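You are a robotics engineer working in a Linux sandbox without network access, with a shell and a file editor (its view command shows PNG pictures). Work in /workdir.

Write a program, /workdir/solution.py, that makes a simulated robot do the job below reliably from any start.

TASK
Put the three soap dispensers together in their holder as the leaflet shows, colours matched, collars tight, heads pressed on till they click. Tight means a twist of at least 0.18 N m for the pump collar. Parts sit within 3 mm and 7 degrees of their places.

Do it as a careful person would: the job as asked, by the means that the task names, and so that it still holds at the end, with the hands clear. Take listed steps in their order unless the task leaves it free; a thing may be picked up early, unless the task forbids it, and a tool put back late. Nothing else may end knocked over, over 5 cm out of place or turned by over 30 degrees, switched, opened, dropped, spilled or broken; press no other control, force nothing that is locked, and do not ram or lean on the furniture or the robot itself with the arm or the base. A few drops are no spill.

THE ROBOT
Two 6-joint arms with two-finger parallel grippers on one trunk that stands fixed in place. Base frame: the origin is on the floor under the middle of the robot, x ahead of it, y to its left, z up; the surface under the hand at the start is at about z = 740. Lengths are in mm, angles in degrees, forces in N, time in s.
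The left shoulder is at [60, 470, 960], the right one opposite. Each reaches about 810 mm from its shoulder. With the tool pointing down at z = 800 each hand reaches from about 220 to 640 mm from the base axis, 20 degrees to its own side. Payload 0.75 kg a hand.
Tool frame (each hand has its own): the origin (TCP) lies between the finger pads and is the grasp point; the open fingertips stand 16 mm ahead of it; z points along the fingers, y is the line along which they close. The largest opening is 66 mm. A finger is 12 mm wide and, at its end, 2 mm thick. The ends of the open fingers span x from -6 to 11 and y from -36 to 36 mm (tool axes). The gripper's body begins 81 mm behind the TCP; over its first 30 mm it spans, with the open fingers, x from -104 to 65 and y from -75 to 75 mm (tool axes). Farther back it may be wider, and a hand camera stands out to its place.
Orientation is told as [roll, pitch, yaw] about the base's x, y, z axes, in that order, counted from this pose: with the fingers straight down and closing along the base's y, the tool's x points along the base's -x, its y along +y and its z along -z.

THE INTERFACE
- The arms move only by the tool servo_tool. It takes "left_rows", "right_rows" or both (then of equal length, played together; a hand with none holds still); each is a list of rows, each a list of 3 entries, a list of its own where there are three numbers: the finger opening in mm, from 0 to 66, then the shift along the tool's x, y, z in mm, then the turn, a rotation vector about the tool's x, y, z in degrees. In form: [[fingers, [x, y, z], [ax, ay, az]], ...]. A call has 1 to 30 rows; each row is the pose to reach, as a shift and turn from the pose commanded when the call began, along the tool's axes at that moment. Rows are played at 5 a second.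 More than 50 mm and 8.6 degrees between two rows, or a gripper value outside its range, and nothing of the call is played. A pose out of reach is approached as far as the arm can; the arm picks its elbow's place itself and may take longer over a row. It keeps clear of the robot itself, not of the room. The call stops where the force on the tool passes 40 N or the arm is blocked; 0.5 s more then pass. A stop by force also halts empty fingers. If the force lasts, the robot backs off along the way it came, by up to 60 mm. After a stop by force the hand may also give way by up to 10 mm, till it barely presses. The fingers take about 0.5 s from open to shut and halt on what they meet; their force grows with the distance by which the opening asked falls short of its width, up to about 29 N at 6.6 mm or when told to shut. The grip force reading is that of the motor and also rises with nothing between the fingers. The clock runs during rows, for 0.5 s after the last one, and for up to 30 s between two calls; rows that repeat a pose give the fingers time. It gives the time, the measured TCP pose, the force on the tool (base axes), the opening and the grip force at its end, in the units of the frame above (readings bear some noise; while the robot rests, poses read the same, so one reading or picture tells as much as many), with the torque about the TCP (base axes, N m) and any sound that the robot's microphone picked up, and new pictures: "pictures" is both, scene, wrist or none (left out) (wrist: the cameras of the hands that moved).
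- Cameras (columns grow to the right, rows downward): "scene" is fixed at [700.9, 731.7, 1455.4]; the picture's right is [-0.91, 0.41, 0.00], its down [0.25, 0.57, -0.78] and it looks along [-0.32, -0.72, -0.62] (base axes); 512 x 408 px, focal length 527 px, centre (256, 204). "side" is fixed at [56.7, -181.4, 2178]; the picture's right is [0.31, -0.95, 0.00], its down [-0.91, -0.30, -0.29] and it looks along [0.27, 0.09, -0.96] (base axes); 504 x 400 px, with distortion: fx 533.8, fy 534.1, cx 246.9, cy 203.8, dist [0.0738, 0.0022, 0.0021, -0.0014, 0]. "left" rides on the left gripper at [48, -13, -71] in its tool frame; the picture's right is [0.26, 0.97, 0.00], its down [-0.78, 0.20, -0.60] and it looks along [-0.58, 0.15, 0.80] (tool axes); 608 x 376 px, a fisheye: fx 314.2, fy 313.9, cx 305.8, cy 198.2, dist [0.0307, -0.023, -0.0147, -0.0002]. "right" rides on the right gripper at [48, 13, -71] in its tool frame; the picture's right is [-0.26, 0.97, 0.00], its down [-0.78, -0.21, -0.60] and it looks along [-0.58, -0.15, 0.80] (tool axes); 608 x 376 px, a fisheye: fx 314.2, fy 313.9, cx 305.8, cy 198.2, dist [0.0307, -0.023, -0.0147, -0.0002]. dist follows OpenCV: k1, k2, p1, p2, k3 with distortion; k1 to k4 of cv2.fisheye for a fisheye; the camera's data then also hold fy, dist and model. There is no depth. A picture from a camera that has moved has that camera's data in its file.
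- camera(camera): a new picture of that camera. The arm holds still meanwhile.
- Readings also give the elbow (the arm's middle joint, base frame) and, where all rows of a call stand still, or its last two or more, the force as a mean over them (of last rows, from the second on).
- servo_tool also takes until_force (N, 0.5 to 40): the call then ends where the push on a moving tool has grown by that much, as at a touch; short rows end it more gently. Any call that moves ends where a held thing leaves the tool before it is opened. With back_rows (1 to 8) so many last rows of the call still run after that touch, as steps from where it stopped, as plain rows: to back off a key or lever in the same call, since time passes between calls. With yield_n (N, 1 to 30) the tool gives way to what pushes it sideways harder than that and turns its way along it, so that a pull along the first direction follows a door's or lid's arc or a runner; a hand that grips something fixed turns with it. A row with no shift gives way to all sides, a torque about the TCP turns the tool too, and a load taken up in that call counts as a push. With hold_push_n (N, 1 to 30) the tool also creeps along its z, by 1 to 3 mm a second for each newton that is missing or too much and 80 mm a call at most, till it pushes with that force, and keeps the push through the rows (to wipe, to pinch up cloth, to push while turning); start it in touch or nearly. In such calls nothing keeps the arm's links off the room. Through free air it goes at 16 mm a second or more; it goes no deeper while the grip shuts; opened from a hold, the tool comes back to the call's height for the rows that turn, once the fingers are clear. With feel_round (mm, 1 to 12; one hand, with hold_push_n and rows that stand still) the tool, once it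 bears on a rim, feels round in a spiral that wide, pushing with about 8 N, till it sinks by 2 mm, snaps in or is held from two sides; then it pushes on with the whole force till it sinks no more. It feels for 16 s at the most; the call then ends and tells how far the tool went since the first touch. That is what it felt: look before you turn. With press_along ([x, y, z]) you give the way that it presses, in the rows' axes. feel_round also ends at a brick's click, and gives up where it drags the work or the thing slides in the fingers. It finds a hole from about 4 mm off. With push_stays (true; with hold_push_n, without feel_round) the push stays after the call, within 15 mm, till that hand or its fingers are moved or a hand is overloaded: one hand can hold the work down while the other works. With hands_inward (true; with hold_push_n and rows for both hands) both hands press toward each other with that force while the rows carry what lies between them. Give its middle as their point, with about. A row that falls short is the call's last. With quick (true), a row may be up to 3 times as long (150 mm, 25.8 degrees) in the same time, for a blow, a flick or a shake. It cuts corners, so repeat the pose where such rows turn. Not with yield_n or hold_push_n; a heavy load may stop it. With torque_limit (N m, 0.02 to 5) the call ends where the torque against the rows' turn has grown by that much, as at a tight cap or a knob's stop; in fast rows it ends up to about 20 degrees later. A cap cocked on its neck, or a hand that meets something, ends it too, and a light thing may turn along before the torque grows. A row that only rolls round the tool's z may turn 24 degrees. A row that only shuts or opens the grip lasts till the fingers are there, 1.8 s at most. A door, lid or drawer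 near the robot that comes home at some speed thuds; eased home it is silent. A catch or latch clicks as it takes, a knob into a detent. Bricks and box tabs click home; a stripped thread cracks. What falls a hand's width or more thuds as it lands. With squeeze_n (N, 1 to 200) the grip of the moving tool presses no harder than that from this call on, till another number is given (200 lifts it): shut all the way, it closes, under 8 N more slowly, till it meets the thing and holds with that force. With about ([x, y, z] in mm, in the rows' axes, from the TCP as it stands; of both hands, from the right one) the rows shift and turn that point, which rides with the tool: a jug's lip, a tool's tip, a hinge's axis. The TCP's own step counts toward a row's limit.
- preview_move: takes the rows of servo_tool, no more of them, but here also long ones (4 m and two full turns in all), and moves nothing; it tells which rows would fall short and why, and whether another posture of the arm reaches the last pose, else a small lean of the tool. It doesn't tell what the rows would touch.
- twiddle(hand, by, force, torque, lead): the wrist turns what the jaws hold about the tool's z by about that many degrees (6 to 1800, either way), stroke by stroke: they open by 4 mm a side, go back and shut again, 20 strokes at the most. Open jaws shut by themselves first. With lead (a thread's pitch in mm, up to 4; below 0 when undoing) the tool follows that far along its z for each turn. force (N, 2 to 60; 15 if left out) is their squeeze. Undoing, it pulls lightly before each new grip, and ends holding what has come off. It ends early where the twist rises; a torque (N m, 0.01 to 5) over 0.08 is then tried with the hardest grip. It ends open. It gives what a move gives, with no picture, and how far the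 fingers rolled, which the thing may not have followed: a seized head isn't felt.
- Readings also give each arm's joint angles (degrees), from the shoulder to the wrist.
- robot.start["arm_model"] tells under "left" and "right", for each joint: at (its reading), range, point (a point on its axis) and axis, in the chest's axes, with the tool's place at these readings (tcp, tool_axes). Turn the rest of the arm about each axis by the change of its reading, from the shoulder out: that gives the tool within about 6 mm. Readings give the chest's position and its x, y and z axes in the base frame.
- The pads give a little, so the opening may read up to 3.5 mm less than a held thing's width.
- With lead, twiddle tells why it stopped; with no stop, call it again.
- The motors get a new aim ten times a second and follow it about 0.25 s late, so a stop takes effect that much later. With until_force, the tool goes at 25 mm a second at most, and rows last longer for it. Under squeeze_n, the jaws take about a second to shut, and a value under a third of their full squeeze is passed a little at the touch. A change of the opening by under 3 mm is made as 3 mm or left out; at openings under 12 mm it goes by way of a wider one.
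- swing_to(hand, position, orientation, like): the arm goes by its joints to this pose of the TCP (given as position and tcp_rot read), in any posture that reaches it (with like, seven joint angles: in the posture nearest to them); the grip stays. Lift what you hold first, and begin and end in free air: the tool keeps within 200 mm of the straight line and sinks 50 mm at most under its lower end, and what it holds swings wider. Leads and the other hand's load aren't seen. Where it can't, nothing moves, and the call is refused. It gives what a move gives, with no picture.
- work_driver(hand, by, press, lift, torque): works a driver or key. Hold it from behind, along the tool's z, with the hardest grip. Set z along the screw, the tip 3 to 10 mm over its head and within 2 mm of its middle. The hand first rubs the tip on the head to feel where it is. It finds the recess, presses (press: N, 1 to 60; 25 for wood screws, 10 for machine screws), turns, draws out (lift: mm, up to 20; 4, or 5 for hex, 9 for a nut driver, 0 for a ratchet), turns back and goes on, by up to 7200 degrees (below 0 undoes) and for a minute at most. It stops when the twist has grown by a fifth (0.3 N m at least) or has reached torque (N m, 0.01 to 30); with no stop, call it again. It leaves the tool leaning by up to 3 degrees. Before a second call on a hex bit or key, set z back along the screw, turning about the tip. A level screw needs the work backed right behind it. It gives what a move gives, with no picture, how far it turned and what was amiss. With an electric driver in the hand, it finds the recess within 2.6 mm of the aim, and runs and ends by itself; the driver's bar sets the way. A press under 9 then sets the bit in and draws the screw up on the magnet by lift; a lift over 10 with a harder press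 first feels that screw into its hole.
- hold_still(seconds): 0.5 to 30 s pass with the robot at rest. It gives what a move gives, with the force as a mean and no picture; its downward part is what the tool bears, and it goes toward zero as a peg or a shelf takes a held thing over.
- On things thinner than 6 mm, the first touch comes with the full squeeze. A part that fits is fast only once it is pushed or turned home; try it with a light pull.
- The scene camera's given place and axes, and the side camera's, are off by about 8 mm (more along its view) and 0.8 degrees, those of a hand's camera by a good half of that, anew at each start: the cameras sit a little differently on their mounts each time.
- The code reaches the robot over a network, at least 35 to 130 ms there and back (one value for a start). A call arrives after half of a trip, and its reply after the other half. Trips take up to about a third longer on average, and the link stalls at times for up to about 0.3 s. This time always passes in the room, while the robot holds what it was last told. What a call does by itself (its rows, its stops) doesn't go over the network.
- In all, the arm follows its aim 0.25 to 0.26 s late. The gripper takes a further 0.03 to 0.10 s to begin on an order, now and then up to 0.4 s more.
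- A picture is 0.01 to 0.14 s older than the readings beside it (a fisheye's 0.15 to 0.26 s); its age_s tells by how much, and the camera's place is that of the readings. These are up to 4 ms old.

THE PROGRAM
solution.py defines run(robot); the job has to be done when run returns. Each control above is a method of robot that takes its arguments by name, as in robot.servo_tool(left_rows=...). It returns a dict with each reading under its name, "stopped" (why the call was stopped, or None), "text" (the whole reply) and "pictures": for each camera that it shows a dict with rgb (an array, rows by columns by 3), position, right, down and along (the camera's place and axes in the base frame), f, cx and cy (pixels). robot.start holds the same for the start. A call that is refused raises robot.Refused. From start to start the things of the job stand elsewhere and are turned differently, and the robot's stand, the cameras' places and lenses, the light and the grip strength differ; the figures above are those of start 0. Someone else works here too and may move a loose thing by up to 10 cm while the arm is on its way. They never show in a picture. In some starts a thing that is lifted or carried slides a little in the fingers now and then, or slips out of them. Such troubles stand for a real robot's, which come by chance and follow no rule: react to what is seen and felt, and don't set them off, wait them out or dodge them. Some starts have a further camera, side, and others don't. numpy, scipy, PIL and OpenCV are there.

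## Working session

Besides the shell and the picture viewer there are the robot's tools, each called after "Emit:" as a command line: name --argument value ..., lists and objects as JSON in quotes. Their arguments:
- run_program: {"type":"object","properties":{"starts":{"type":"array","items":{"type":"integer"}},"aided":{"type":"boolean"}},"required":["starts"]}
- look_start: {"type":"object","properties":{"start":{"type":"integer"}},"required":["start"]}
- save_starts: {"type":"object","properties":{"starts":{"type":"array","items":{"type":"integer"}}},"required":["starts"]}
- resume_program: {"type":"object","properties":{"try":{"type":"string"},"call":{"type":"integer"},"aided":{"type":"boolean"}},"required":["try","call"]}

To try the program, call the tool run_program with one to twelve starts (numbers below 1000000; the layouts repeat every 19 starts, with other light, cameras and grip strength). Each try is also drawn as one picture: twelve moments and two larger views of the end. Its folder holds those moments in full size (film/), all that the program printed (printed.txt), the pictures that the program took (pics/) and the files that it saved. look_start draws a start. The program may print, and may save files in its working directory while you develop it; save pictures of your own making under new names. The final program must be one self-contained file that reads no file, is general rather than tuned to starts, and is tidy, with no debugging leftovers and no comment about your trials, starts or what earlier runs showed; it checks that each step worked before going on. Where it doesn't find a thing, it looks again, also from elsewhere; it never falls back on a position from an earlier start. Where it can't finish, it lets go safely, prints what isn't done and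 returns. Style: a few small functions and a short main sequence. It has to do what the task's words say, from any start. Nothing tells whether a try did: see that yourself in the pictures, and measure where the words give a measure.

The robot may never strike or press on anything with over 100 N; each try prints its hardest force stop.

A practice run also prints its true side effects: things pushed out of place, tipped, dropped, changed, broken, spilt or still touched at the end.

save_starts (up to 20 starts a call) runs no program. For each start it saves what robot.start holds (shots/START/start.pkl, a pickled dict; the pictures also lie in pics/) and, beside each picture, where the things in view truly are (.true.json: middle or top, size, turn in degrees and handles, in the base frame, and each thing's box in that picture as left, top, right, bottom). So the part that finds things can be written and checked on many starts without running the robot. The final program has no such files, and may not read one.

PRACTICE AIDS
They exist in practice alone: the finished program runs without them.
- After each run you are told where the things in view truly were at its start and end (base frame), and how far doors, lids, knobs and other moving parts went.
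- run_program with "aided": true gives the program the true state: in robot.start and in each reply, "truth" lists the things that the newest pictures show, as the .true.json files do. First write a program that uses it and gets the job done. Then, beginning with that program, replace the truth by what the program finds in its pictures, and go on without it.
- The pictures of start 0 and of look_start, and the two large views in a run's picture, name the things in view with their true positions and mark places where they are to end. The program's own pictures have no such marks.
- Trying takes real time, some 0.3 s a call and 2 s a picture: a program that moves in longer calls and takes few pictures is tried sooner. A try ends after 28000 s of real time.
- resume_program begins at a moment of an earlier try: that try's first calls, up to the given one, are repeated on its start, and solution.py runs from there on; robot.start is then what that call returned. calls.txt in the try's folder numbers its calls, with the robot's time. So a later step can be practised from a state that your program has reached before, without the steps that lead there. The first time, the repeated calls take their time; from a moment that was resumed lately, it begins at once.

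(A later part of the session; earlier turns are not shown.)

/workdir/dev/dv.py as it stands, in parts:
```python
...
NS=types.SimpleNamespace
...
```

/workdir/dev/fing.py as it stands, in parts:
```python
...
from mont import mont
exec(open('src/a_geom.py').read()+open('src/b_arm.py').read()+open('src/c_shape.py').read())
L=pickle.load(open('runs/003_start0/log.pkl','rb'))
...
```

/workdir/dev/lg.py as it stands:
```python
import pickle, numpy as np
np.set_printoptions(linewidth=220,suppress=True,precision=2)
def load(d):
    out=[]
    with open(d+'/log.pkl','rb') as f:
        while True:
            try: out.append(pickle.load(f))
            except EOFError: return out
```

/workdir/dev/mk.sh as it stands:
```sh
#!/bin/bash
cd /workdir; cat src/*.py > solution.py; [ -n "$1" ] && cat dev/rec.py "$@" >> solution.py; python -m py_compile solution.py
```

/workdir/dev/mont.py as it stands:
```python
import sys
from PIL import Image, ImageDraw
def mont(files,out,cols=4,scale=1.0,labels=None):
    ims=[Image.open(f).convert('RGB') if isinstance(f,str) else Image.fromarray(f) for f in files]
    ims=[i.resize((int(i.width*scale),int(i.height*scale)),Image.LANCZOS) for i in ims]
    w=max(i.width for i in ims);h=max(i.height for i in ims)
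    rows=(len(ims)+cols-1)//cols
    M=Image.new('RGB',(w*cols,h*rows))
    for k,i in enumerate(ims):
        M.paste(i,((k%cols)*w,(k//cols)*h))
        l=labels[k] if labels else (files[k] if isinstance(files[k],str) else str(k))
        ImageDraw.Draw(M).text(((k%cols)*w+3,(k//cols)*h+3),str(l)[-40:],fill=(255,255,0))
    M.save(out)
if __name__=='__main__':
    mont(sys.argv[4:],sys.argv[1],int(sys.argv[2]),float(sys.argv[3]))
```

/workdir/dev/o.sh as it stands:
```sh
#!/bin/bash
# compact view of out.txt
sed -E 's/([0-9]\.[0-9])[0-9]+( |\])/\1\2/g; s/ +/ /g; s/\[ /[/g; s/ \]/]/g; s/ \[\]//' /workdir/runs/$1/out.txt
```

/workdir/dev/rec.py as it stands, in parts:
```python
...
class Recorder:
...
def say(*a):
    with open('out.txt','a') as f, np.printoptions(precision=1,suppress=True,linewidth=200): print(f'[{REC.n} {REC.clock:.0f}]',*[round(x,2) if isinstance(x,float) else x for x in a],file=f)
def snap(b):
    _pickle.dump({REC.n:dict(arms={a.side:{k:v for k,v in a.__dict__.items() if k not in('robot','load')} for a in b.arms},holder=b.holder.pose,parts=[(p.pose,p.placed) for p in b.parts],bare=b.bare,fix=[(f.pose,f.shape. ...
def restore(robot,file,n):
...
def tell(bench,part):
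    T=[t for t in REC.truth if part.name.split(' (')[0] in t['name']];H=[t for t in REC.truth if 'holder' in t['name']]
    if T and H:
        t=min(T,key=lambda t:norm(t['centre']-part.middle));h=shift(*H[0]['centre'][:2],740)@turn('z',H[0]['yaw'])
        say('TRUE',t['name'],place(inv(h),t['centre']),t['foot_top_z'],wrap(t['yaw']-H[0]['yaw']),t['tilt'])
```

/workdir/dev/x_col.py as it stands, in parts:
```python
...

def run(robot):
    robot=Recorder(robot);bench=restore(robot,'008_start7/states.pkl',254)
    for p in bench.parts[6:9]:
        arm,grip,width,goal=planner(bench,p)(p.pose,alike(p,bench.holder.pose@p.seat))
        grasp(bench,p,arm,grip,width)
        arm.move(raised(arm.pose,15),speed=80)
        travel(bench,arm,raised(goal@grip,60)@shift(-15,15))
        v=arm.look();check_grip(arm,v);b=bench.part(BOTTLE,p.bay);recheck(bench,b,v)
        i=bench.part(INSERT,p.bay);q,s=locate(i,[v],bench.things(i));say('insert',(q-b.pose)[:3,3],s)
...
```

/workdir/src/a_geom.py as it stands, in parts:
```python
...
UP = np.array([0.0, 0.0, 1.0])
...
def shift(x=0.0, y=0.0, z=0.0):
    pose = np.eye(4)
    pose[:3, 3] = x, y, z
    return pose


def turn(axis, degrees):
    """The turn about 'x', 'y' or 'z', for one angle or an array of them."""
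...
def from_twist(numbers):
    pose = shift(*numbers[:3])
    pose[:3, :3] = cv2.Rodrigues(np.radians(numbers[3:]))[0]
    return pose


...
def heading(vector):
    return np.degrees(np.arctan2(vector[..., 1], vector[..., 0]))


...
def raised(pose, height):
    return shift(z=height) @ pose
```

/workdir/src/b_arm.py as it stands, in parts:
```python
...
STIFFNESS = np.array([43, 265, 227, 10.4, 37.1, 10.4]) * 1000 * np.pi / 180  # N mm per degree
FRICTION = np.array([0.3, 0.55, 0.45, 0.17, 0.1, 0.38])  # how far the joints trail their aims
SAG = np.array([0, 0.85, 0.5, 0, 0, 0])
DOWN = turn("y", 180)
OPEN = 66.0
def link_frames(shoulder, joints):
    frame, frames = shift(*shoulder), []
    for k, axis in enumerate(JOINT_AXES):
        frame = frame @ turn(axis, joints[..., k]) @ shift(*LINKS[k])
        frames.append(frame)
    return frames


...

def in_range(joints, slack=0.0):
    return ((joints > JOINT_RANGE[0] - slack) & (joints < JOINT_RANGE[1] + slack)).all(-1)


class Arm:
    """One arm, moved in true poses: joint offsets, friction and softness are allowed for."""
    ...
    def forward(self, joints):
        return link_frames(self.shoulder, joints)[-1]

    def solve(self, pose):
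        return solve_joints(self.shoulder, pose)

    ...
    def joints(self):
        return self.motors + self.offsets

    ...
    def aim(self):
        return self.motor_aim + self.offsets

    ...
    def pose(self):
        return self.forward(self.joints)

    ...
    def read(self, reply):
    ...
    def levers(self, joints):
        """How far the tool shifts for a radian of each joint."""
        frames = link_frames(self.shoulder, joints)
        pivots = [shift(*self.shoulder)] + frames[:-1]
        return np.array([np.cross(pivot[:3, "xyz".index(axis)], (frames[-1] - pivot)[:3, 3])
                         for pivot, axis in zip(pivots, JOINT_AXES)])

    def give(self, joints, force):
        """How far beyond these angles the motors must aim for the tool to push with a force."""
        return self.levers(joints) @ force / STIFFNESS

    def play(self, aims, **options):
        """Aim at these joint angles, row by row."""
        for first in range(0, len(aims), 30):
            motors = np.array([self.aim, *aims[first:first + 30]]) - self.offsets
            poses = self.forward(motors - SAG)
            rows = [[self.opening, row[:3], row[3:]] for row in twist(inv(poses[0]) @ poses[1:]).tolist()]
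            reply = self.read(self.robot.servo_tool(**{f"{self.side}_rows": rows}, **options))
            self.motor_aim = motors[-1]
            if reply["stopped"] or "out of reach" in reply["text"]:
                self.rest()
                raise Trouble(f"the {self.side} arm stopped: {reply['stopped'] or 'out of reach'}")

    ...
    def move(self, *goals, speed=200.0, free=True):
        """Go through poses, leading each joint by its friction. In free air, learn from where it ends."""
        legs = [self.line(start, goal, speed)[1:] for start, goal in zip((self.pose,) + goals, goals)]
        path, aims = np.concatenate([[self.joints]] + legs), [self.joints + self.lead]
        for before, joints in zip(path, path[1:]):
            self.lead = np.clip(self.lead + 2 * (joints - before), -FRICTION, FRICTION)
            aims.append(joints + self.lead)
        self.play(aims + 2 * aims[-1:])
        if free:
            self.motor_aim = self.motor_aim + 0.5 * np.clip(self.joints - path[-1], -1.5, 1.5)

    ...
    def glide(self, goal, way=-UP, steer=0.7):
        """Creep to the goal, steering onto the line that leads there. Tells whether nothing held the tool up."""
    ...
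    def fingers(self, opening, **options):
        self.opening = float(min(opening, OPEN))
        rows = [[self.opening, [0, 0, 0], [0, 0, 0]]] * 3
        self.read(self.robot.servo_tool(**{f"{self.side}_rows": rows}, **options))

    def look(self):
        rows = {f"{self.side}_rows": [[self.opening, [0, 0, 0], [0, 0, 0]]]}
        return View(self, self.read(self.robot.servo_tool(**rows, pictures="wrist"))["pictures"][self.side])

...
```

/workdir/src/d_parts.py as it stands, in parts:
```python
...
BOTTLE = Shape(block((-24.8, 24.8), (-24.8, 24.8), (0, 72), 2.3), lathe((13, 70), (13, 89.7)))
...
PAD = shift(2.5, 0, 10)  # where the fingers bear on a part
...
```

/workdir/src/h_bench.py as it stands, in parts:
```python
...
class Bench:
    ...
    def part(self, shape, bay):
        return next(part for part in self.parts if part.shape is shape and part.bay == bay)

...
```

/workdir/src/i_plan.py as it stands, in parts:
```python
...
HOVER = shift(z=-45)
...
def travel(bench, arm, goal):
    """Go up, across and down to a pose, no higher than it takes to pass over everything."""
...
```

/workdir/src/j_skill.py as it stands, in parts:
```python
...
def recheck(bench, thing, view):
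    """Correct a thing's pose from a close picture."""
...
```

Emit:
resume_program --try "008_start7" --call 254 --aided true

```text
start 7: the program crashed; ended at 620 s after 145 calls; force stops 0; side effects: ds collar0 is still touched; picture: runs/012_start7/film.png
truly, at the start (base frame, mm): cream holder middle [347.0, -103.0, 757.0], turned -79.0 degrees; orange bottle middle [411.0, 340.0, 785.0], turned 54.0 degrees; pump insert middle [478.0, -346.0, 803.0], turned 96.0 degrees; orange name plate middle [426.0, 117.0, 761.0], turned -112.0 degrees; green bottle middle [543.0, -38.0, 785.0], turned -13.0 degrees; pump insert middle [482.0, -390.0, 803.0], turned 96.0 degrees; green name plate middle [475.0, 240.0, 761.0], turned -112.0 degrees; blue bottle middle [571.0, 129.0, 785.0], turned 34.0 degrees; pump insert middle [487.0, -435.0, 803.0], turned 96.0 degrees; blue name plate middle [450.0, 179.0, 761.0], turned -112.0 degrees; pump collar middle [506.0, -246.0, 748.0], turned -44.0 degrees; orange pump head middle [431.0, -525.0, 749.0], turned 91.0 degrees; pump collar middle [277.0, -464.0, 748.0], turned 99.0 degrees; green pump head middle [396.0, -301.0, 749.0], turned -31.0 degrees; pump collar middle [518.0, -124.0, 748.0], turned 109.0 degrees; blue pump head middle [593.0, -229.0, 749.0], turned -22.0 degrees
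truly, at the end (base frame, mm): cream holder middle [309.0, -35.0, 757.0], turned -99.0 degrees; orange bottle middle [336.0, 42.0, 795.0], turned -9.0 degrees; pump insert middle [336.0, 41.0, 821.0], turned 169.0 degrees; orange name plate middle [426.0, 117.0, 761.0], turned -112.0 degrees; green bottle middle [323.0, -41.0, 797.0], turned 171.0 degrees; pump insert middle [322.0, -44.0, 823.0], turned 163.0 degrees; green name plate middle [475.0, 240.0, 761.0], turned -112.0 degrees; blue bottle middle [311.0, -116.0, 795.0], turned -9.0 degrees; pump insert middle [311.0, -116.0, 821.0], turned 141.0 degrees; blue name plate middle [450.0, 179.0, 761.0], turned -112.0 degrees; pump collar middle [322.0, -46.0, 839.0], turned -9.0 degrees; orange pump head middle [431.0, -525.0, 749.0], turned 91.0 degrees; pump collar middle [311.0, -116.0, 846.0], turned 149.0 degrees; green pump head middle [396.0, -301.0, 749.0], turned -31.0 degrees; pump collar middle [336.0, 42.0, 846.0], turned 147.0 degrees; blue pump head middle [593.0, -229.0, 749.0], turned -22.0 degrees
Traceback (most recent call last):
  File "solution.py", line 1135, in run
    arm.play(np.linspace(a,b,7)[1:])
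    ~~~~~~~~^^^^^^^^^^^^^^^^^^^^^^^^
  File "solution.py", line 197, in play
    raise Trouble(f"the {self.side} arm stopped: {reply['stopped'] or 'out of reach'}")
<run_path>.Trouble: the right arm stopped: stopped in row 6 (right hand): the held thing left the tool; the commanded pose is now the measured one
```

```bash
cd /workdir && d=$(ls runs | tail -1); echo $d; dev/o.sh $d | awk '!/ g /'
```

```text
012_start7
[256 405] recheck collar (orange) [-0.5 -0.2 0. 0. -0. 0.] 1.0
[265 415] grasp collar (orange) right 10.0 [-1.6 1.1 -0.1 0.4 0. 0.5] 32.6
[268 422] grip [-0.5 0.1 -0.2 0.1 -0.3 -0.2] 0.82
[268 422] recheck bottle (orange) [-1.1 -0. -0.3 0. 0. 0.8] 0.76
[268 422] insert [0.1 0.8 20.2] 0.97
[277 432] rim [0.7 -0.3 17.5]
[283 438] down False [0.4 0.4 11.4] [-1. -3.3 3.2]
[287 443] TRUE pump collar [-80.3 14.6 106.] [837.0, 854.0] -114.0 0
[289 448] recheck collar (green) [-0.5 0.8 -0. -0. 0. -2.2] 1.0
[299 459] grasp collar (green) right 0.0 [0.5 -0.1 0. -0.2 0.2 0.] 32.6
[302 466] grip [0.8 0.1 -0.4 0.4 -0.9 0.3] 0.64
[302 466] recheck bottle (green) [-0. 0. -0.4 0. -0. 0.2] 0.89
[302 466] insert [0.1 0.8 19.8] 0.95
[311 476] rim [0.3 0.3 15.7]
[317 482] down False [1.3 1.5 11.3] [-1.5 -5.1 8.9]
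[321 488] TRUE pump collar [-1. 13. 106.] [837.0, 854.0] 94.0 0
[323 494] recheck collar (blue) [-1.6 0. -0.3 0. 0. -0.3] 1.0
[332 504] grasp collar (blue) right 0.0 [1.6 -1. -0.3 -0.4 0. 0.6] 32.6
[335 511] grip [-0.7 0.2 -0.5 0.2 -0.3 0.1] 0.65
[335 511] recheck bottle (blue) [0.4 0.5 -0.4 0. -0. -1.4] 0.82
[335 511] insert [0.2 0.6 20.5] 0.97
[346 524] rim [-0.6 -1.3 15.5]
[352 529] down False [-0.3 -1. 11.7] [-1.9 -1.1 8.5]
[356 535] TRUE pump collar [79.7 14.6 106.] [837.0, 854.0] -112.0 0
[368 557] turn 0 -101.5 0.3 [0.5 -1.3 -2.8] [-1. -2.1 1.1] 9 33.3
[369 559] turn 0 -41.3 0.2 [0.7 -1.4 -3.2] [-0.3 -0.3 0.7] 11 33.3
[370 560] turn 0 18.4 0.4 [0.9 -1.7 -3.6] [-1.9 -2. 2.3] 6 33.3
[371 562] turn 0 78.3 0.5 [1.1 -1.5 -4.] [-2.1 -2.2 2.2] 9 33.3
[372 564] turn 0 138.4 0.4 [1. -1.9 -4.6] [-4.2 -6.3 1.6] 9 33.3
[373 565] TRUE pump collar [-0.2 14.1 104.] [835.0, 852.0] 155.0 0
[377 575] turn 1 -100.3 0.3 [1.4 -1.8 -6.6] [1.8 3.1 3.] 9 33.3
[378 577] turn 1 -40.4 0.4 [1.4 -2.5 -6.8] [1.2 2.4 4.6] 10 33.3
[379 579] turn 1 19.9 0.0 [0.8 -2.5 -7.6] [-0.1 1.3 3.1] 4 33.3
[380 582] turn 1 79.8 0.1 [1.2 -2. -7.9] [0. -0.3 2.1] 8 33.0
[381 584] turn 1 140.2 -0.2 [1.4 -2. -8.9] [-3.6 -5.1 1.9] 10 33.0
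[382 585] TRUE pump collar [-0.4 15.1 101.] [833.0, 850.0] -139.0 1
[386 594] turn 2 -100.3 0.3 [1.2 -1.7 -11.] [-1.1 -0.3 0.7] 9 32.3
[387 596] turn 2 -40.4 0.4 [1. -2. -11.2] [1.4 3.9 5.3] 12 32.3
[388 598] turn 2 19.4 0.6 [0.8 -1.5 -11.5] [-0.2 -0.9 3.1] 13 32.3
[389 600] turn 2 79.6 0.3 [1. -1.3 -12.] [-0.7 0.2 3.3] 8 32.3
[390 601] turn 2 139.5 0.4 [0.9 -1.5 -12.6] [-2.9 -2. 1.7] 8 32.3
[391 602] TRUE pump collar [-0.2 14.1 99.] [830.0, 847.0] -73.0 0
[395 612] turn 3 -100.4 0.4 [2. -2.1 -13.8] [-0.1 -0.5 0.9] 6 32.3
[396 613] turn 3 -40.2 0.2 [1.5 -2.2 -14.1] [-3.3 -3.2 4.6] 8 32.3
[397 615] turn 3 19.4 0.5 [0.9 -1.9 -14.5] [-2. -0.8 5.1] 10 32.3
[398 617] turn 3 79.6 0.3 [-4.6 1.6 -15.7] [-0.6 2.9 4.2] 15 29.4
```

```bash
cd /workdir; tail -2 runs/012_start7/calls.txt; ls runs/012_start7; python - <<'E'
s=open('dev/x_col.py').read()
s=s[:s.index('def run(robot):')]
open('dev/x_lib.py','w').write(s)
open('dev/x_col.py','w').write('''
def screw(bench,p,limit):
    arm=bench.arms[0];b=bench.part(BOTTLE,p.bay);done=0
    base=heading(p.middle-arm.shoulder)
    def at(a,d): return shift(*b.pose[:2,3],837+9.5-d/120)@turn('z',base-a)@DOWN@inv(PAD)
    def tell2(): say('turn',done,a,arm.aim[5]-arm.joints[5],(arm.pose-at(a,done))[:3,3],arm.force,int(100*arm.torque[2]),arm.width,arm.sounds)
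    arm.opening=50;travel(bench,arm,at(-150,0)@HOVER);recheck(bench,b,arm.look())
    for stroke in range(6):
        a=-150;arm.move(at(a,done),speed=60);arm.fingers(0,squeeze_n=200);tell2()
        while a<150:
            st=100 if done<1000 else 10 if arm.torque[2]<.17 else 2
            arm.play([(q:=arm.solve(at(a+s,done+s)))+arm.give(q,-2*UP) for s in np.linspace(0,st,1+max(1,st//10))[1:]]);a+=st;done+=st;tell2()
            if arm.torque[2]>limit or arm.sounds: break
        arm.look();tell(bench,p);end=arm.torque[2]>limit or arm.sounds
        if end: say(REC.last['text'][-100:]);arm.play([arm.joints])
        arm.fingers(46)
        if end: break
        arm.play([arm.solve(raised(at(s,done),3)) for s in np.linspace(a,-150,20)])
    arm.move(arm.pose@HOVER);arm.look();tell(bench,p);tell(bench,b);arm.sounds=[];p.pose=bench.holder.pose@p.seat;snap(bench)
def run(robot):
    robot=Recorder(robot);bench=restore(robot,'012_start7/snap356.pkl',356)
    screw(bench,bench.parts[7],.4);screw(bench,bench.parts[8],1.2)
''')
E
dev/mk.sh dev/x_lib.py dev/x_col.py
```

```text
398 617.4 s servo_tool
399 619.6 s servo_tool
calls.txt
film
film.png
log.pkl
out.txt
pics
printed.txt
snap287.pkl
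snap321.pkl
snap356.pkl
solution.py
```

Emit:
resume_program --try "012_start7" --call 356 --aided true

```text
start 7: the program crashed; ended at 548 s after 6 calls; force stops 0; side effects: ds collar0 is still touched; picture: runs/013_start7/film.png
truly, at the start (base frame, mm): cream holder middle [347.0, -103.0, 757.0], turned -79.0 degrees; orange bottle middle [411.0, 340.0, 785.0], turned 54.0 degrees; pump insert middle [478.0, -346.0, 803.0], turned 96.0 degrees; orange name plate middle [426.0, 117.0, 761.0], turned -112.0 degrees; green bottle middle [543.0, -38.0, 785.0], turned -13.0 degrees; pump insert middle [482.0, -390.0, 803.0], turned 96.0 degrees; green name plate middle [475.0, 240.0, 761.0], turned -112.0 degrees; blue bottle middle [571.0, 129.0, 785.0], turned 34.0 degrees; pump insert middle [487.0, -435.0, 803.0], turned 96.0 degrees; blue name plate middle [450.0, 179.0, 761.0], turned -112.0 degrees; pump collar middle [506.0, -246.0, 748.0], turned -44.0 degrees; orange pump head middle [431.0, -525.0, 749.0], turned 91.0 degrees; pump collar middle [277.0, -464.0, 748.0], turned 99.0 degrees; green pump head middle [396.0, -301.0, 749.0], turned -31.0 degrees; pump collar middle [518.0, -124.0, 748.0], turned 109.0 degrees; blue pump head middle [593.0, -229.0, 749.0], turned -22.0 degrees
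truly, at the end (base frame, mm): cream holder middle [309.0, -35.0, 757.0], turned -99.0 degrees; orange bottle middle [336.0, 42.0, 795.0], turned -9.0 degrees; pump insert middle [336.0, 41.0, 821.0], turned 169.0 degrees; orange name plate middle [426.0, 117.0, 761.0], turned -112.0 degrees; green bottle middle [322.0, -36.0, 795.0], turned 171.0 degrees; pump insert middle [322.0, -36.0, 821.0], turned 163.0 degrees; green name plate middle [475.0, 240.0, 761.0], turned -112.0 degrees; blue bottle middle [311.0, -116.0, 795.0], turned -9.0 degrees; pump insert middle [310.0, -116.0, 821.0], turned 141.0 degrees; blue name plate middle [450.0, 179.0, 761.0], turned -112.0 degrees; pump collar middle [322.0, -37.0, 846.0], turned -5.0 degrees; orange pump head middle [431.0, -525.0, 749.0], turned 91.0 degrees; pump collar middle [311.0, -116.0, 846.0], turned 149.0 degrees; green pump head middle [396.0, -301.0, 749.0], turned -31.0 degrees; pump collar middle [336.0, 42.0, 846.0], turned 147.0 degrees; blue pump head middle [593.0, -229.0, 749.0], turned -22.0 degrees
Traceback (most recent call last):
  File "solution.py", line 1132, in run
    screw(bench,bench.parts[7],.4);screw(bench,bench.parts[8],1.2)
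    ~~~~~^^^^^^^^^^^^^^^^^^^^^^^^^
  File "solution.py", line 1122, in screw
    arm.play([(q:=arm.solve(at(a+s,done+s)))+arm.give(q,-2*UP) for s in np.linspace(0,st,1+max(1,st//10))[1:]]);a+=st;done+=st;tell2()
    ~~~~~~~~^^^^^^^^^^^^^^^^^^^^^^^^^^^^^^^^^^^^^^^^^^^^^^^^^^^^^^^^^^^^^^^^^^^^^^^^^^^^^^^^^^^^^^^^^^^^^^^^^^^
  File "solution.py", line 193, in play
    reply = self.read(self.robot.servo_tool(**{f"{self.side}_rows": rows}, **options))
                      ~~~~~~~~~~~~~~~~~~~~~^^^^^^^^^^^^^^^^^^^^^^^^^^^^^^^^^^^^^^^^^^
  File "solution.py", line 1072, in call
    s.n+=1; r=getattr(s._r,name)(**kw); s._dump(name,kw,r); s.last=r; return r
              ~~~~~~~~~~~~~~~~~~^^^^^^
Refused: row 1 steps farther than a row can; nothing moved
```

```bash
cd /workdir && d=$(ls runs | tail -1); echo $d; dev/o.sh $d | awk '!/ g /' | head -100
```

```text
013_start7
[359 544] recheck bottle (green) [0.9 -1.5 -0.2 -0. -0. 0.6] 0.77
[361 548] turn 0 -150 0.4 [-2.8 -3.1 -4.5] [-1.7 -2.9 3.] 4 32.0
```

```bash
cd /workdir && cat > dev/t_sag.py <<'E'
exec(open('/workdir/dev/dv.py').read())
def data(dirs,side):
    L=[]
    for d,lo,hi in dirs: L+=[l for l in load('/workdir/runs/'+d) if l['name']!='note' and lo<=l['n']<=hi]
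    A=Arm(NS(start=dict(L[0]['r'])),side);C0=A.reading;D=np.eye(4);out=[];lead=np.zeros(6);prev=A.solve(C0)
    for l in L[1:]:
        rows=l['kw'].get(side+'_rows')
        if not rows: continue
        A.read(l['r']);Ps=np.array([D@from_twist(np.r_[r[1],r[2]].astype(float)) for r in rows]);D=Ps[-1];Q=A.solve(C0@Ps);tot=abs(Q-prev).max(0)
        sp=norm(np.diff(np.r_[[A.forward(prev)],C0@Ps][:,:3,3],axis=0),axis=1)[-8:].max()
        for q in Q:
            if not np.isnan(q).any(): lead=np.clip(lead+2*(q-prev),-1,1);prev=q
        out.append((D,A.motors,lead,sp,l['n']))
    return A,C0,[np.array(x) for x in zip(*out)]
for dirs in ([('008_start7',0,254),('012_start7',255,366)],[('007_start0',0,67)],[('007_start3',0,67)]):
  for side in ('right','left'):
    A,C0,(D,M,S,sp,n)=data(dirs,side)
    F=link_frames(A.shoulder,M);rad=turn('z',M[:,0])[:,:3,0];e,w,t=[((F[k][:,:3,3]-A.shoulder)*rad).sum(1) for k in (1,2,5)]
    def res(x):
        d=M-A.solve(C0@from_twist(x[:6])@D)+S*x[6:12]
        d[:,1]-=(x[12]*e+x[13]*(w-e)+x[14]*(t-w))/300;d[:,2]-=(x[15]*(w-e)+x[16]*(t-w))/300;d[:,4]-=x[17]*(t-w)/300
        return np.nan_to_num(d)
    x=least_squares(lambda x:res(x).ravel(),np.zeros(18),loss='soft_l1',f_scale=.3).x;r=res(x)
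    print(side,len(n),x[:6],x[6:12],x[12:])
    if len(n)>100:
      for lo,hi in ((0,4),(4,13),(13,22),(22,99)):
        k=(sp>=lo)&(sp<hi);print('  ',lo,k.sum(),r[k].std(0),'overshoot',(r*S)[k].mean(0))
E
python dev/t_sag.py
```

```text
right 286 [ 0.28 -0.38 -8.13 -1.   -0.8  -0.01] [0.38 0.71 0.35 0.08 0.03 0.3 ] [ 0.89  0.61 -0.59  0.63  0.82 -0.22]
   0 170 [0.18 0.3  0.35 0.16 0.32 0.23] overshoot [-0.01  0.    0.01 -0.01  0.02  0.  ]
   4 60 [0.18 0.26 0.33 0.13 0.31 0.16] overshoot [-0.03  0.05 -0.05 -0.01 -0.09  0.02]
   13 29 [0.16 0.22 0.37 0.15 0.3  0.17] overshoot [ 0.04 -0.06 -0.04 -0.   -0.02  0.03]
   22 27 [0.13 0.34 0.38 0.15 0.29 0.2 ] overshoot [ 0.03  0.13  0.03  0.01 -0.   -0.04]
left 80 [-0.63 -0.92 -9.79  1.15 -0.79  0.04] [0.36 0.76 0.42 0.17 0.07 0.29] [ 1.13  0.38  0.05  0.71  0.5  -0.1 ]
right 11 [ 0.39 -0.31 -7.13 -0.7  -0.89  0.16] [ 0.28  0.26  0.09  0.22 -0.04  0.45] [ 0.49  0.86 -1.79  0.18  1.83  1.38]
left 13 [-0.71 -0.62 -8.01  0.9  -0.75 -0.02] [ 0.32  0.57  0.42  0.13 -0.01  0.2 ] [ 0.67  0.59 -0.01  0.46  0.84  0.39]
right 11 [ 0.51  0.11 -9.59 -1.24 -0.71 -0.03] [0.37 0.66 0.55 0.19 0.29 0.43] [ 0.82  0.47  0.77  0.77  0.19 -0.59]
left 13 [-1.1  -0.68 -8.08  0.52 -1.12  0.01] [0.28 0.58 0.4  0.17 0.05 0.31] [ 0.97  0.5  -0.8   0.59  0.48  1.23]
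```

```bash
cd /workdir && sed -e 's/^for dirs in .*/for dirs in ([("008_start7",0,254),("012_start7",255,366)],):/' dev/t_sag.py > /tmp/b.py && cat >> /tmp/b.py <<'E'
    f=np.arange(.02,14,.002);Cq=A.solve(C0@from_twist(x[:6])@D)
    for k in range(6):
        a=abs(np.exp(2j*np.pi*f[:,None]*M[:,k]).mean(1));a[f<.5]=0;b=abs((np.exp(2j*np.pi*f[:,None]*Cq[:,k])*r[:,k]).mean(1))/r[:,k].std()
        print(k,round(1/f[a.argmax()],3),a.max().round(2),round(1/f[b.argmax()],3),b.max().round(2),'lag1',np.corrcoef(r[1:,k],r[:-1,k])[0,1].round(2))
    print(np.corrcoef(r.T)[[1,2,4]])
    P=np.array([A.levers(m).T@np.radians(q) for m,q in zip(M,r)]);print('radial,tang,z',(P*rad).sum(1).std(),np.cross(P,rad)[:,2].std(),P[:,2].std())
E
python /tmp/b.py
```

```text
right 286 [ 0.28 -0.38 -8.13 -1.   -0.8  -0.01] [0.38 0.71 0.35 0.08 0.03 0.3 ] [ 0.89  0.61 -0.59  0.63  0.82 -0.22]
   0 170 [0.18 0.3  0.35 0.16 0.32 0.23] overshoot [-0.01  0.    0.01 -0.01  0.02  0.  ]
   4 60 [0.18 0.26 0.33 0.13 0.31 0.16] overshoot [-0.03  0.05 -0.05 -0.01 -0.09  0.02]
   13 29 [0.16 0.22 0.37 0.15 0.3  0.17] overshoot [ 0.04 -0.06 -0.04 -0.   -0.02  0.03]
   22 27 [0.13 0.34 0.38 0.15 0.29 0.2 ] overshoot [ 0.03  0.13  0.03  0.01 -0.   -0.04]
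0 1.333 0.63 4.808 0.28 lag1 0.79
1 0.825 0.21 0.086 0.24 lag1 0.65
2 0.631 0.23 0.074 0.21 lag1 0.59
3 0.928 0.46 0.43 0.22 lag1 0.63
4 0.164 0.19 2.174 0.19 lag1 0.54
5 1.992 0.35 3.289 0.3 lag1 0.7
[[-0.04  1.   -0.4  -0.15  0.27  0.34]
 [-0.31 -0.4   1.    0.17 -0.71 -0.22]
 [ 0.05  0.27 -0.71 -0.18  1.    0.2 ]]
radial,tang,z 1.372402191524395 1.5773024153354656 2.151339651187379
left 80 [-0.63 -0.92 -9.79  1.15 -0.79  0.04] [0.36 0.76 0.42 0.17 0.07 0.29] [ 1.13  0.38  0.05  0.71  0.5  -0.1 ]
0 1.247 0.64 2.242 0.47 lag1 0.52
1 1.582 0.44 0.076 0.41 lag1 0.59
2 0.391 0.34 0.091 0.36 lag1 0.47
3 0.943 0.36 0.079 0.34 lag1 0.5
4 1.761 0.33 0.143 0.36 lag1 0.37
5 1.661 0.42 0.106 0.45 lag1 0.47
[[-0.04  1.   -0.5   0.03  0.3  -0.1 ]
 [ 0.12 -0.5   1.   -0.33 -0.76  0.4 ]
 [-0.08  0.3  -0.76  0.34  1.   -0.35]]
radial,tang,z 0.9549101890364428 1.2047355417862624 1.9771861517703844
```

```bash
cd /workdir; python - <<'E'
s=open('src/b_arm.py').read()
s=s.replace("FRICTION = np.array([0.3, 0.55, 0.45, 0.17, 0.1, 0.38])","FRICTION = np.array([0.35, 0.7, 0.4, 0.12, 0.05, 0.3])")
s=s.replace("SAG = np.array([0, 0.85, 0.5, 0, 0, 0])\n","")
s=s.replace('''def in_range(''','''def sag(joints):
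    """How far the joints give under the arm's own weight."""
    upper, fore = np.sin(np.radians([joints[..., 1:2] + 11, joints[..., 1:2] + joints[..., 2:3]]))
    return upper * [0, 1, 0, 0, 0, 0] + fore * [0, 0.5, 0.67, 0, 0, 0]


def in_range(''')
s=s.replace("motors - SAG","motors - sag(motors)").replace("0.5 * np.clip(self.joints - path[-1]","0.25 * np.clip(self.joints - path[-1]")
open('src/b_arm.py','w').write(s)
s=open('dev/x_col.py').read()
s=s.replace("a=-150;arm.move(at(a,done),speed=60);","a=-150;arm.move(raised(at(a,done),12),speed=60);arm.glide(at(a,done));base0=arm.aim-arm.solve(at(a,done));")
s=s.replace("(q:=arm.solve(at(a+s,done+s)))+arm.give(q,-2*UP) for s in np.linspace(0,st,1+max(1,st//10))","base0+(q:=arm.solve(at(a+s,done+s)))+arm.give(q,-1.5*UP) for s in np.linspace(0,st,2+st//8)")
s=s.replace("        arm.play([arm.solve(raised(at(s,done),3)) for s in np.linspace(a,-150,20)])\n","")
s=s.replace("356)\n","356)\n    for a in bench.arms: a.motor_aim=a.motor_aim+sag(a.motors)-[0,.85,.5,0,0,0]\n")
open('dev/x_col.py','w').write(s)
E
dev/mk.sh dev/x_lib.py dev/x_col.py
```

```text
(no output)
```

Emit:
resume_program --try "012_start7" --call 356 --aided true

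```text
start 7: the program crashed; ended at 535 s after 0 calls; force stops 0; side effects: none; picture: runs/014_start7/film.png
truly, at the start (base frame, mm): cream holder middle [347.0, -103.0, 757.0], turned -79.0 degrees; orange bottle middle [411.0, 340.0, 785.0], turned 54.0 degrees; pump insert middle [478.0, -346.0, 803.0], turned 96.0 degrees; orange name plate middle [426.0, 117.0, 761.0], turned -112.0 degrees; green bottle middle [543.0, -38.0, 785.0], turned -13.0 degrees; pump insert middle [482.0, -390.0, 803.0], turned 96.0 degrees; green name plate middle [475.0, 240.0, 761.0], turned -112.0 degrees; blue bottle middle [571.0, 129.0, 785.0], turned 34.0 degrees; pump insert middle [487.0, -435.0, 803.0], turned 96.0 degrees; blue name plate middle [450.0, 179.0, 761.0], turned -112.0 degrees; pump collar middle [506.0, -246.0, 748.0], turned -44.0 degrees; orange pump head middle [431.0, -525.0, 749.0], turned 91.0 degrees; pump collar middle [277.0, -464.0, 748.0], turned 99.0 degrees; green pump head middle [396.0, -301.0, 749.0], turned -31.0 degrees; pump collar middle [518.0, -124.0, 748.0], turned 109.0 degrees; blue pump head middle [593.0, -229.0, 749.0], turned -22.0 degrees
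truly, at the end (base frame, mm): cream holder middle [309.0, -35.0, 757.0], turned -99.0 degrees; orange bottle middle [336.0, 42.0, 795.0], turned -9.0 degrees; pump insert middle [336.0, 41.0, 821.0], turned 169.0 degrees; orange name plate middle [426.0, 117.0, 761.0], turned -112.0 degrees; green bottle middle [322.0, -36.0, 795.0], turned 171.0 degrees; pump insert middle [322.0, -36.0, 821.0], turned 163.0 degrees; green name plate middle [475.0, 240.0, 761.0], turned -112.0 degrees; blue bottle middle [311.0, -116.0, 795.0], turned -9.0 degrees; pump insert middle [310.0, -116.0, 821.0], turned 141.0 degrees; blue name plate middle [450.0, 179.0, 761.0], turned -112.0 degrees; pump collar middle [322.0, -36.0, 846.0], turned -5.0 degrees; orange pump head middle [431.0, -525.0, 749.0], turned 91.0 degrees; pump collar middle [311.0, -116.0, 846.0], turned 149.0 degrees; green pump head middle [396.0, -301.0, 749.0], turned -31.0 degrees; pump collar middle [336.0, 42.0, 846.0], turned 147.0 degrees; blue pump head middle [593.0, -229.0, 749.0], turned -22.0 degrees
Traceback (most recent call last):
  File "solution.py", line 1135, in run
    robot=Recorder(robot);bench=restore(robot,'012_start7/snap356.pkl',356)
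                                ~~~~~~~^^^^^^^^^^^^^^^^^^^^^^^^^^^^^^^^^^^^
  File "solution.py", line 1087, in restore
    if 'trim' in d: a.motor_aim=a.solve(d['commanded'])+SAG
                                                        ^^^
NameError: name 'SAG' is not defined. Did you mean: 'sag'?
```

```bash
cd /workdir; d=$(ls runs | tail -1); echo $d; dev/o.sh $d | awk '!/ g /' | head -100
```

```text
014_start7sed: can't read /workdir/runs/014_start7/out.txt: No such file or directory
```

```bash
cd /workdir && sed -i "/if 'trim' in d/d" dev/rec.py && cat > dev/names.py <<'E'
import ast,builtins,sys,symtable
src=open('/workdir/solution.py').read();t=symtable.symtable(src,'s','exec');G={s.get_name() for s in t.get_symbols() if s.is_assigned() or s.is_imported() or s.is_namespace()}|set(dir(builtins))|{'REC'};used=set()
def walk(t):
    for s in t.get_symbols():
        if s.is_global() and s.is_referenced():
            used.add(s.get_name())
            if s.get_name() not in G: print('UNDEFINED',s.get_name(),'in',t.get_name())
    for c in t.get_children(): walk(c)
walk(t)
if len(sys.argv)>1: print('unused',sorted(G-used-set(dir(builtins))))
E
echo 'python dev/names.py' >> dev/mk.sh; dev/mk.sh dev/x_lib.py dev/x_col.py
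```

```text
(no output)
```

Emit:
resume_program --try "012_start7" --call 356 --aided true

```text
start 7: the program crashed; ended at 832 s after 160 calls; force stops 0; side effects: ds collar1 is still touched; picture: runs/015_start7/film.png
truly, at the start (base frame, mm): cream holder middle [347.0, -103.0, 757.0], turned -79.0 degrees; orange bottle middle [411.0, 340.0, 785.0], turned 54.0 degrees; pump insert middle [478.0, -346.0, 803.0], turned 96.0 degrees; orange name plate middle [426.0, 117.0, 761.0], turned -112.0 degrees; green bottle middle [543.0, -38.0, 785.0], turned -13.0 degrees; pump insert middle [482.0, -390.0, 803.0], turned 96.0 degrees; green name plate middle [475.0, 240.0, 761.0], turned -112.0 degrees; blue bottle middle [571.0, 129.0, 785.0], turned 34.0 degrees; pump insert middle [487.0, -435.0, 803.0], turned 96.0 degrees; blue name plate middle [450.0, 179.0, 761.0], turned -112.0 degrees; pump collar middle [506.0, -246.0, 748.0], turned -44.0 degrees; orange pump head middle [431.0, -525.0, 749.0], turned 91.0 degrees; pump collar middle [277.0, -464.0, 748.0], turned 99.0 degrees; green pump head middle [396.0, -301.0, 749.0], turned -31.0 degrees; pump collar middle [518.0, -124.0, 748.0], turned 109.0 degrees; blue pump head middle [593.0, -229.0, 749.0], turned -22.0 degrees
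truly, at the end (base frame, mm): cream holder middle [309.0, -35.0, 757.0], turned -99.0 degrees; orange bottle middle [337.0, 42.0, 795.0], turned -9.0 degrees; pump insert middle [337.0, 41.0, 821.0], turned 169.0 degrees; orange name plate middle [426.0, 117.0, 761.0], turned -112.0 degrees; green bottle middle [323.0, -37.0, 795.0], turned 169.0 degrees; pump insert middle [323.0, -37.0, 821.0], turned 165.0 degrees; green name plate middle [475.0, 240.0, 761.0], turned -112.0 degrees; blue bottle middle [314.0, -116.0, 798.0], turned -9.0 degrees; pump insert middle [317.0, -116.0, 823.0], turned 137.0 degrees; blue name plate middle [450.0, 179.0, 761.0], turned -112.0 degrees; pump collar middle [323.0, -37.0, 837.0], turned -16.0 degrees; orange pump head middle [431.0, -525.0, 749.0], turned 91.0 degrees; pump collar middle [319.0, -117.0, 839.0], turned 138.0 degrees; green pump head middle [396.0, -301.0, 749.0], turned -31.0 degrees; pump collar middle [337.0, 42.0, 846.0], turned 147.0 degrees; blue pump head middle [593.0, -229.0, 749.0], turned -22.0 degrees
Traceback (most recent call last):
  File "solution.py", line 1136, in run
    screw(bench,bench.parts[7],.4);screw(bench,bench.parts[8],1.2)
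                                   ~~~~~^^^^^^^^^^^^^^^^^^^^^^^^^^
  File "solution.py", line 1126, in screw
    arm.play([base0+(q:=arm.solve(at(a+s,done+s)))+arm.give(q,-1.5*UP) for s in np.linspace(0,st,2+st//8)[1:]]);a+=st;done+=st;tell2()
    ~~~~~~~~^^^^^^^^^^^^^^^^^^^^^^^^^^^^^^^^^^^^^^^^^^^^^^^^^^^^^^^^^^^^^^^^^^^^^^^^^^^^^^^^^^^^^^^^^^^^^^^^^^^
  File "solution.py", line 202, in play
    raise Trouble(f"the {self.side} arm stopped: {reply['stopped'] or 'out of reach'}")
<run_path>.Trouble: the right arm stopped: stopped in row 1 (right hand): the held thing left the tool; the commanded pose is now the measured one
```

```bash
cd /workdir; d=$(ls runs | tail -1); echo $d; dev/o.sh $d | awk '!/ g /' | head -100
```

```text
015_start7
[359 544] recheck bottle (green) [0.7 -0.9 -0. -0. 0. 0.7] 0.72
[366 553] turn 0 -150 -0.5 [-1.6 -0.4 0.2] [-3. -5.2 1.7] -5 32.3
[367 556] turn 100 -50 0.2 [-0.3 -0.2 -0.7] [-3.2 -6. 1.4] 8 32.0
[368 559] turn 200 50 0.5 [2.7 -1.1 -0.6] [4.8 4. 6.1] 14 32.0
[369 562] turn 300 150 0.3 [2.2 -1.3 -0.4] [1.9 1.8 7.9] 15 32.0
[370 563] TRUE pump collar [-2.3 14.8 104.] [835.0, 853.0] 157.0 1
[377 584] turn 300 -150 0.0 [0.2 0.5 12.3] [-2.5 -5.5 -0.6] -1 32.0
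[378 587] turn 400 -50 0.4 [0.3 0.9 14.1] [-2.3 -4.7 0.5] 5 32.0
[379 590] turn 500 50 0.5 [1.5 -0.3 14.8] [-2.1 -7.1 0.] 13 32.0
[380 594] turn 600 150 0.1 [2.1 2.4 12.3] [3.6 5.3 3.7] 13 32.0
[381 594] TRUE pump collar [-3.2 13.7 102.] [832.0, 851.0] -142.0 2
[388 615] turn 600 -150 0.1 [0.1 1.5 12.1] [2.9 3.5 -0.6] 3 32.0
[389 618] turn 700 -50 0.9 [0.1 -0.2 12.8] [-1.1 -4. -1.] 10 31.7
[390 622] turn 800 50 0.3 [0.9 -0.1 13.6] [0.4 -2.4 1.3] 10 31.7
[391 625] turn 900 150 0.6 [1.5 2.1 12.] [1.9 0.6 1.5] 8 31.7
[392 625] TRUE pump collar [-2.2 13.8 99.] [830.0, 848.0] -81.0 1
[404 650] turn 900 -150 -0.3 [0.1 0.7 5.2] [2.7 4.9 1.3] -3 32.3
[405 653] turn 1000 -50 0.6 [0.6 -3.1 7.] [-3.3 -5.2 -0.8] 7 32.3
[406 655] turn 1010 -40 0.4 [0.8 -3.1 7.4] [-0.7 -0.4 0.] 6 32.3
[407 656] turn 1020 -30 0.7 [1. -3.4 7.5] [1.1 -2.4 -0.5] 11 32.3
[408 657] turn 1030 -20 0.5 [0.9 -3.5 7.6] [-1. -3.4 0.3] 9 32.3
[409 658] turn 1040 -10 0.7 [1. -3.7 7.7] [-1.2 -3.8 0.4] 15 32.3
[410 659] turn 1050 0 0.8 [0.8 -3.7 7.7] [-1.2 -3.5 0.4] 13 32.3
[411 660] turn 1060 10 0.6 [0.8 -3.5 7.7] [-0.9 -3.8 -0.1] 7 32.3
[412 661] turn 1070 20 0.5 [0.9 -3.7 7.7] [-3. -5.4 0.4] 15 32.3
[413 662] turn 1080 30 0.6 [1. -3.7 7.7] [-2.6 -5.7 1.] 13 32.3
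[414 662] turn 1090 40 0.7 [1. -3.6 7.7] [-3. -6.7 0.6] 23 32.3
[415 663] turn 1092 42 0.5 [1. -3.5 7.7] [-2.7 -6.6 0.] 36 32.3
[416 664] turn 1094 44 0.8 [1. -3.4 7.7] [-1.2 -3.4 0.2] 43 32.3
[417 665] TRUE pump collar [1.8 14.5 100.] [831.0, 849.0] 86.0 1
[429 686] turn 1094 -150 -0.0 [-0.8 -0.5 3.5] [-0.9 -1. 0.9] -8 33.0
[430 687] turn 1104 -140 0.5 [0.5 -1.7 2.7] [-3.1 -5.7 2.6] 13 32.6
[431 688] turn 1114 -130 1.7 [-0.1 -2.2 2.8] [-2.4 -3.8 1.5] 65 32.3
[432 688] TRUE pump collar [-0.2 14.1 97.] [828.0, 845.0] 83.0 0
[432 688]]
chest position: [-0.1, 0.3, 960.0]
chest axes: [[1.0, 0.0, 0.0], [0.0, 1.0, 0.0], [0.0, 0.0, 1.0]]
[436 693] TRUE pump collar [-0.2 14.1 97.] [828.0, 845.0] 83.0 0
[436 693] TRUE green bottle [-0.2 14.1 55.] [750.0, 840.0] -93.0 0
[438 696] recheck bottle (blue) [1.3 -1.2 -0.1 0. -0. 0.5] 0.76
[446 705] turn 0 -150 0.1 [-0.1 0.7 -0.2] [1.5 0.7 3.2] 3 32.3
[447 708] turn 100 -50 0.6 [-1. -0.2 -0.4] [-1.2 -2.9 4.4] 10 32.0
[448 711] turn 200 50 0.4 [-1.5 0.3 0.1] [2. -0.1 6.7] 12 32.0
[449 714] turn 300 150 0.8 [0.1 -0.5 -0.4] [2.9 2.6 6.9] 13 32.0
[450 715] TRUE pump collar [78.9 13.5 103.] [835.0, 852.0] -53.0 0
[460 739] turn 300 -150 0.0 [-0.3 -0.3 6.6] [1.8 3.6 0.8] -2 32.3
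[461 742] turn 400 -50 0.5 [-0.8 -3.8 7.8] [-2.9 -4.2 0.1] 10 32.3
[462 745] turn 500 50 0.1 [-0.6 -1.6 7.4] [-0.2 1. 1.8] 13 32.3
[463 748] turn 600 150 0.5 [0.6 -1. 6.3] [1.7 4.8 3.] 12 32.3
[464 749] TRUE pump collar [79.8 13.7 101.] [832.0, 850.0] 6.0 0
[474 773] turn 600 -150 -0.2 [-0.3 1.1 8.4] [-0.7 0.4 2.1] -3 32.3
[475 776] turn 700 -50 0.3 [0. -1.7 7.8] [-1.4 -3.7 2.2] 5 32.3
[476 779] turn 800 50 0.4 [0. -0.9 7.9] [-0.8 -2.7 3.7] 10 32.3
[477 782] turn 900 150 0.8 [0.8 0.2 7.4] [1.3 1.8 4.4] 9 32.3
[478 783] TRUE pump collar [79.8 13.7 99.] [830.0, 847.0] 66.0 0
[485 804] turn 900 -150 0.0 [1.1 3.6 12.6] [-0.8 -1.3 3.5] 0 32.0
[486 807] turn 1000 -50 0.3 [1.1 -0.8 12.6] [-2.6 -5.5 3.3] 9 32.0
[487 808] turn 1010 -40 0.3 [0.8 -0.7 12.6] [-3. -5.3 4.7] 10 32.0
[488 809] turn 1020 -30 0.6 [0.3 -0.7 12.5] [-2.8 -7.5 6.6] 13 32.0
[489 810] turn 1030 -20 0.5 [-0.1 -0.6 12.4] [-3.8 -7.9 4.8] 11 32.0
[490 811] turn 1040 -10 0.4 [-0.1 -0.3 12.] [-3.7 -6.2 3.6] 8 32.0
[491 812] turn 1050 0 0.6 [-0.3 0.2 12.] [-3.5 -7.2 3.5] 11 31.7
[492 813] turn 1060 10 0.3 [0.1 0.5 12.2] [-0.7 -4.1 6.7] 7 32.0
[493 814] turn 1070 20 0.9 [-0.1 0.3 12.2] [-2.3 -5.3 4.8] 13 32.0
[494 815] turn 1080 30 0.9 [0. 0.1 12.2] [-0.9 -1.7 4.5] 24 32.0
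[495 816] turn 1082 32 0.5 [0.1 0.1 12.3] [-2.8 -5.2 6.2] 24 32.0
[496 816] turn 1084 34 0.9 [0.4 0.3 12.2] [1.3 -1.2 10.2] 35 32.0
[497 817] turn 1086 36 1.0 [0.3 0.3 12.2] [0.4 -2.5 7.6] 40 32.0
[498 818] turn 1088 38 1.5 [0.3 0.3 12.2] [-0.6 -2.6 6.7] 52 32.0
[499 819] turn 1090 40 1.6 [0.3 0.4 12.2] [-2.3 -4.6 9.] 62 32.0
[500 820] turn 1092 42 1.9 [0.2 0.5 12.2] [-2.2 -4.2 6.5] 69 32.0
[501 821] turn 1094 44 1.9 [-0.3 0.5 12.2] [-1.5 -4.2 7.] 65 32.0
[502 821] turn 1096 46 2.0 [-0.5 0.8 12.2] [-2.5 -5.9 6.6] 75 32.3
[503 822] turn 1098 48 1.5 [-0.7 1.1 12.1] [-2.1 -4.4 8.5] 70 32.6
[504 823] turn 1100 50 1.4 [-1.1 1.3 12.1] [-3.2 -4.1 10.6] 67 32.6
[505 824] turn 1102 52 1.6 [-1.5 1.5 11.9] [-2.4 -3.4 11.1] 67 32.6
[506 824] turn 1104 54 1.4 [-2. 1.6 11.9] [-2.8 -3.6 10.5] 63 32.6
[507 825] turn 1106 56 0.7 [-2.7 1.6 12.4] [-2.6 -3.4 9.] 28 32.6
[508 826] turn 1108 58 0.8 [-3.2 2.1 12.4] [-1.3 -1.7 10.5] 28 32.0
[509 827] turn 1110 60 1.0 [-3.7 2.6 12.3] [-2.3 -3.3 11.5] 37 32.0
[510 828] turn 1112 62 1.3 [-4.1 2.7 12.3] [-1.8 -1.4 9.7] 38 31.7
[511 828] turn 1114 64 1.5 [-4.7 2.7 12.4] [-1.5 -1.5 10.] 43 31.7
[512 829] turn 1116 66 1.1 [-5.1 2.5 12.5] [-0.8 0.3 10.8] 44 31.7
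[513 830] turn 1118 68 1.7 [-5.4 2.7 12.6] [-3.2 -3.3 9.2] 55 31.7
[514 831] turn 1120 70 1.6 [-5.7 3. 12.5] [-3.7 -2.4 11.3] 56 31.7
[515 831] turn 1122 72 0.3 [-8.6 5.2 12.6] [-4.4 1. 2.9] 9 2.2
```

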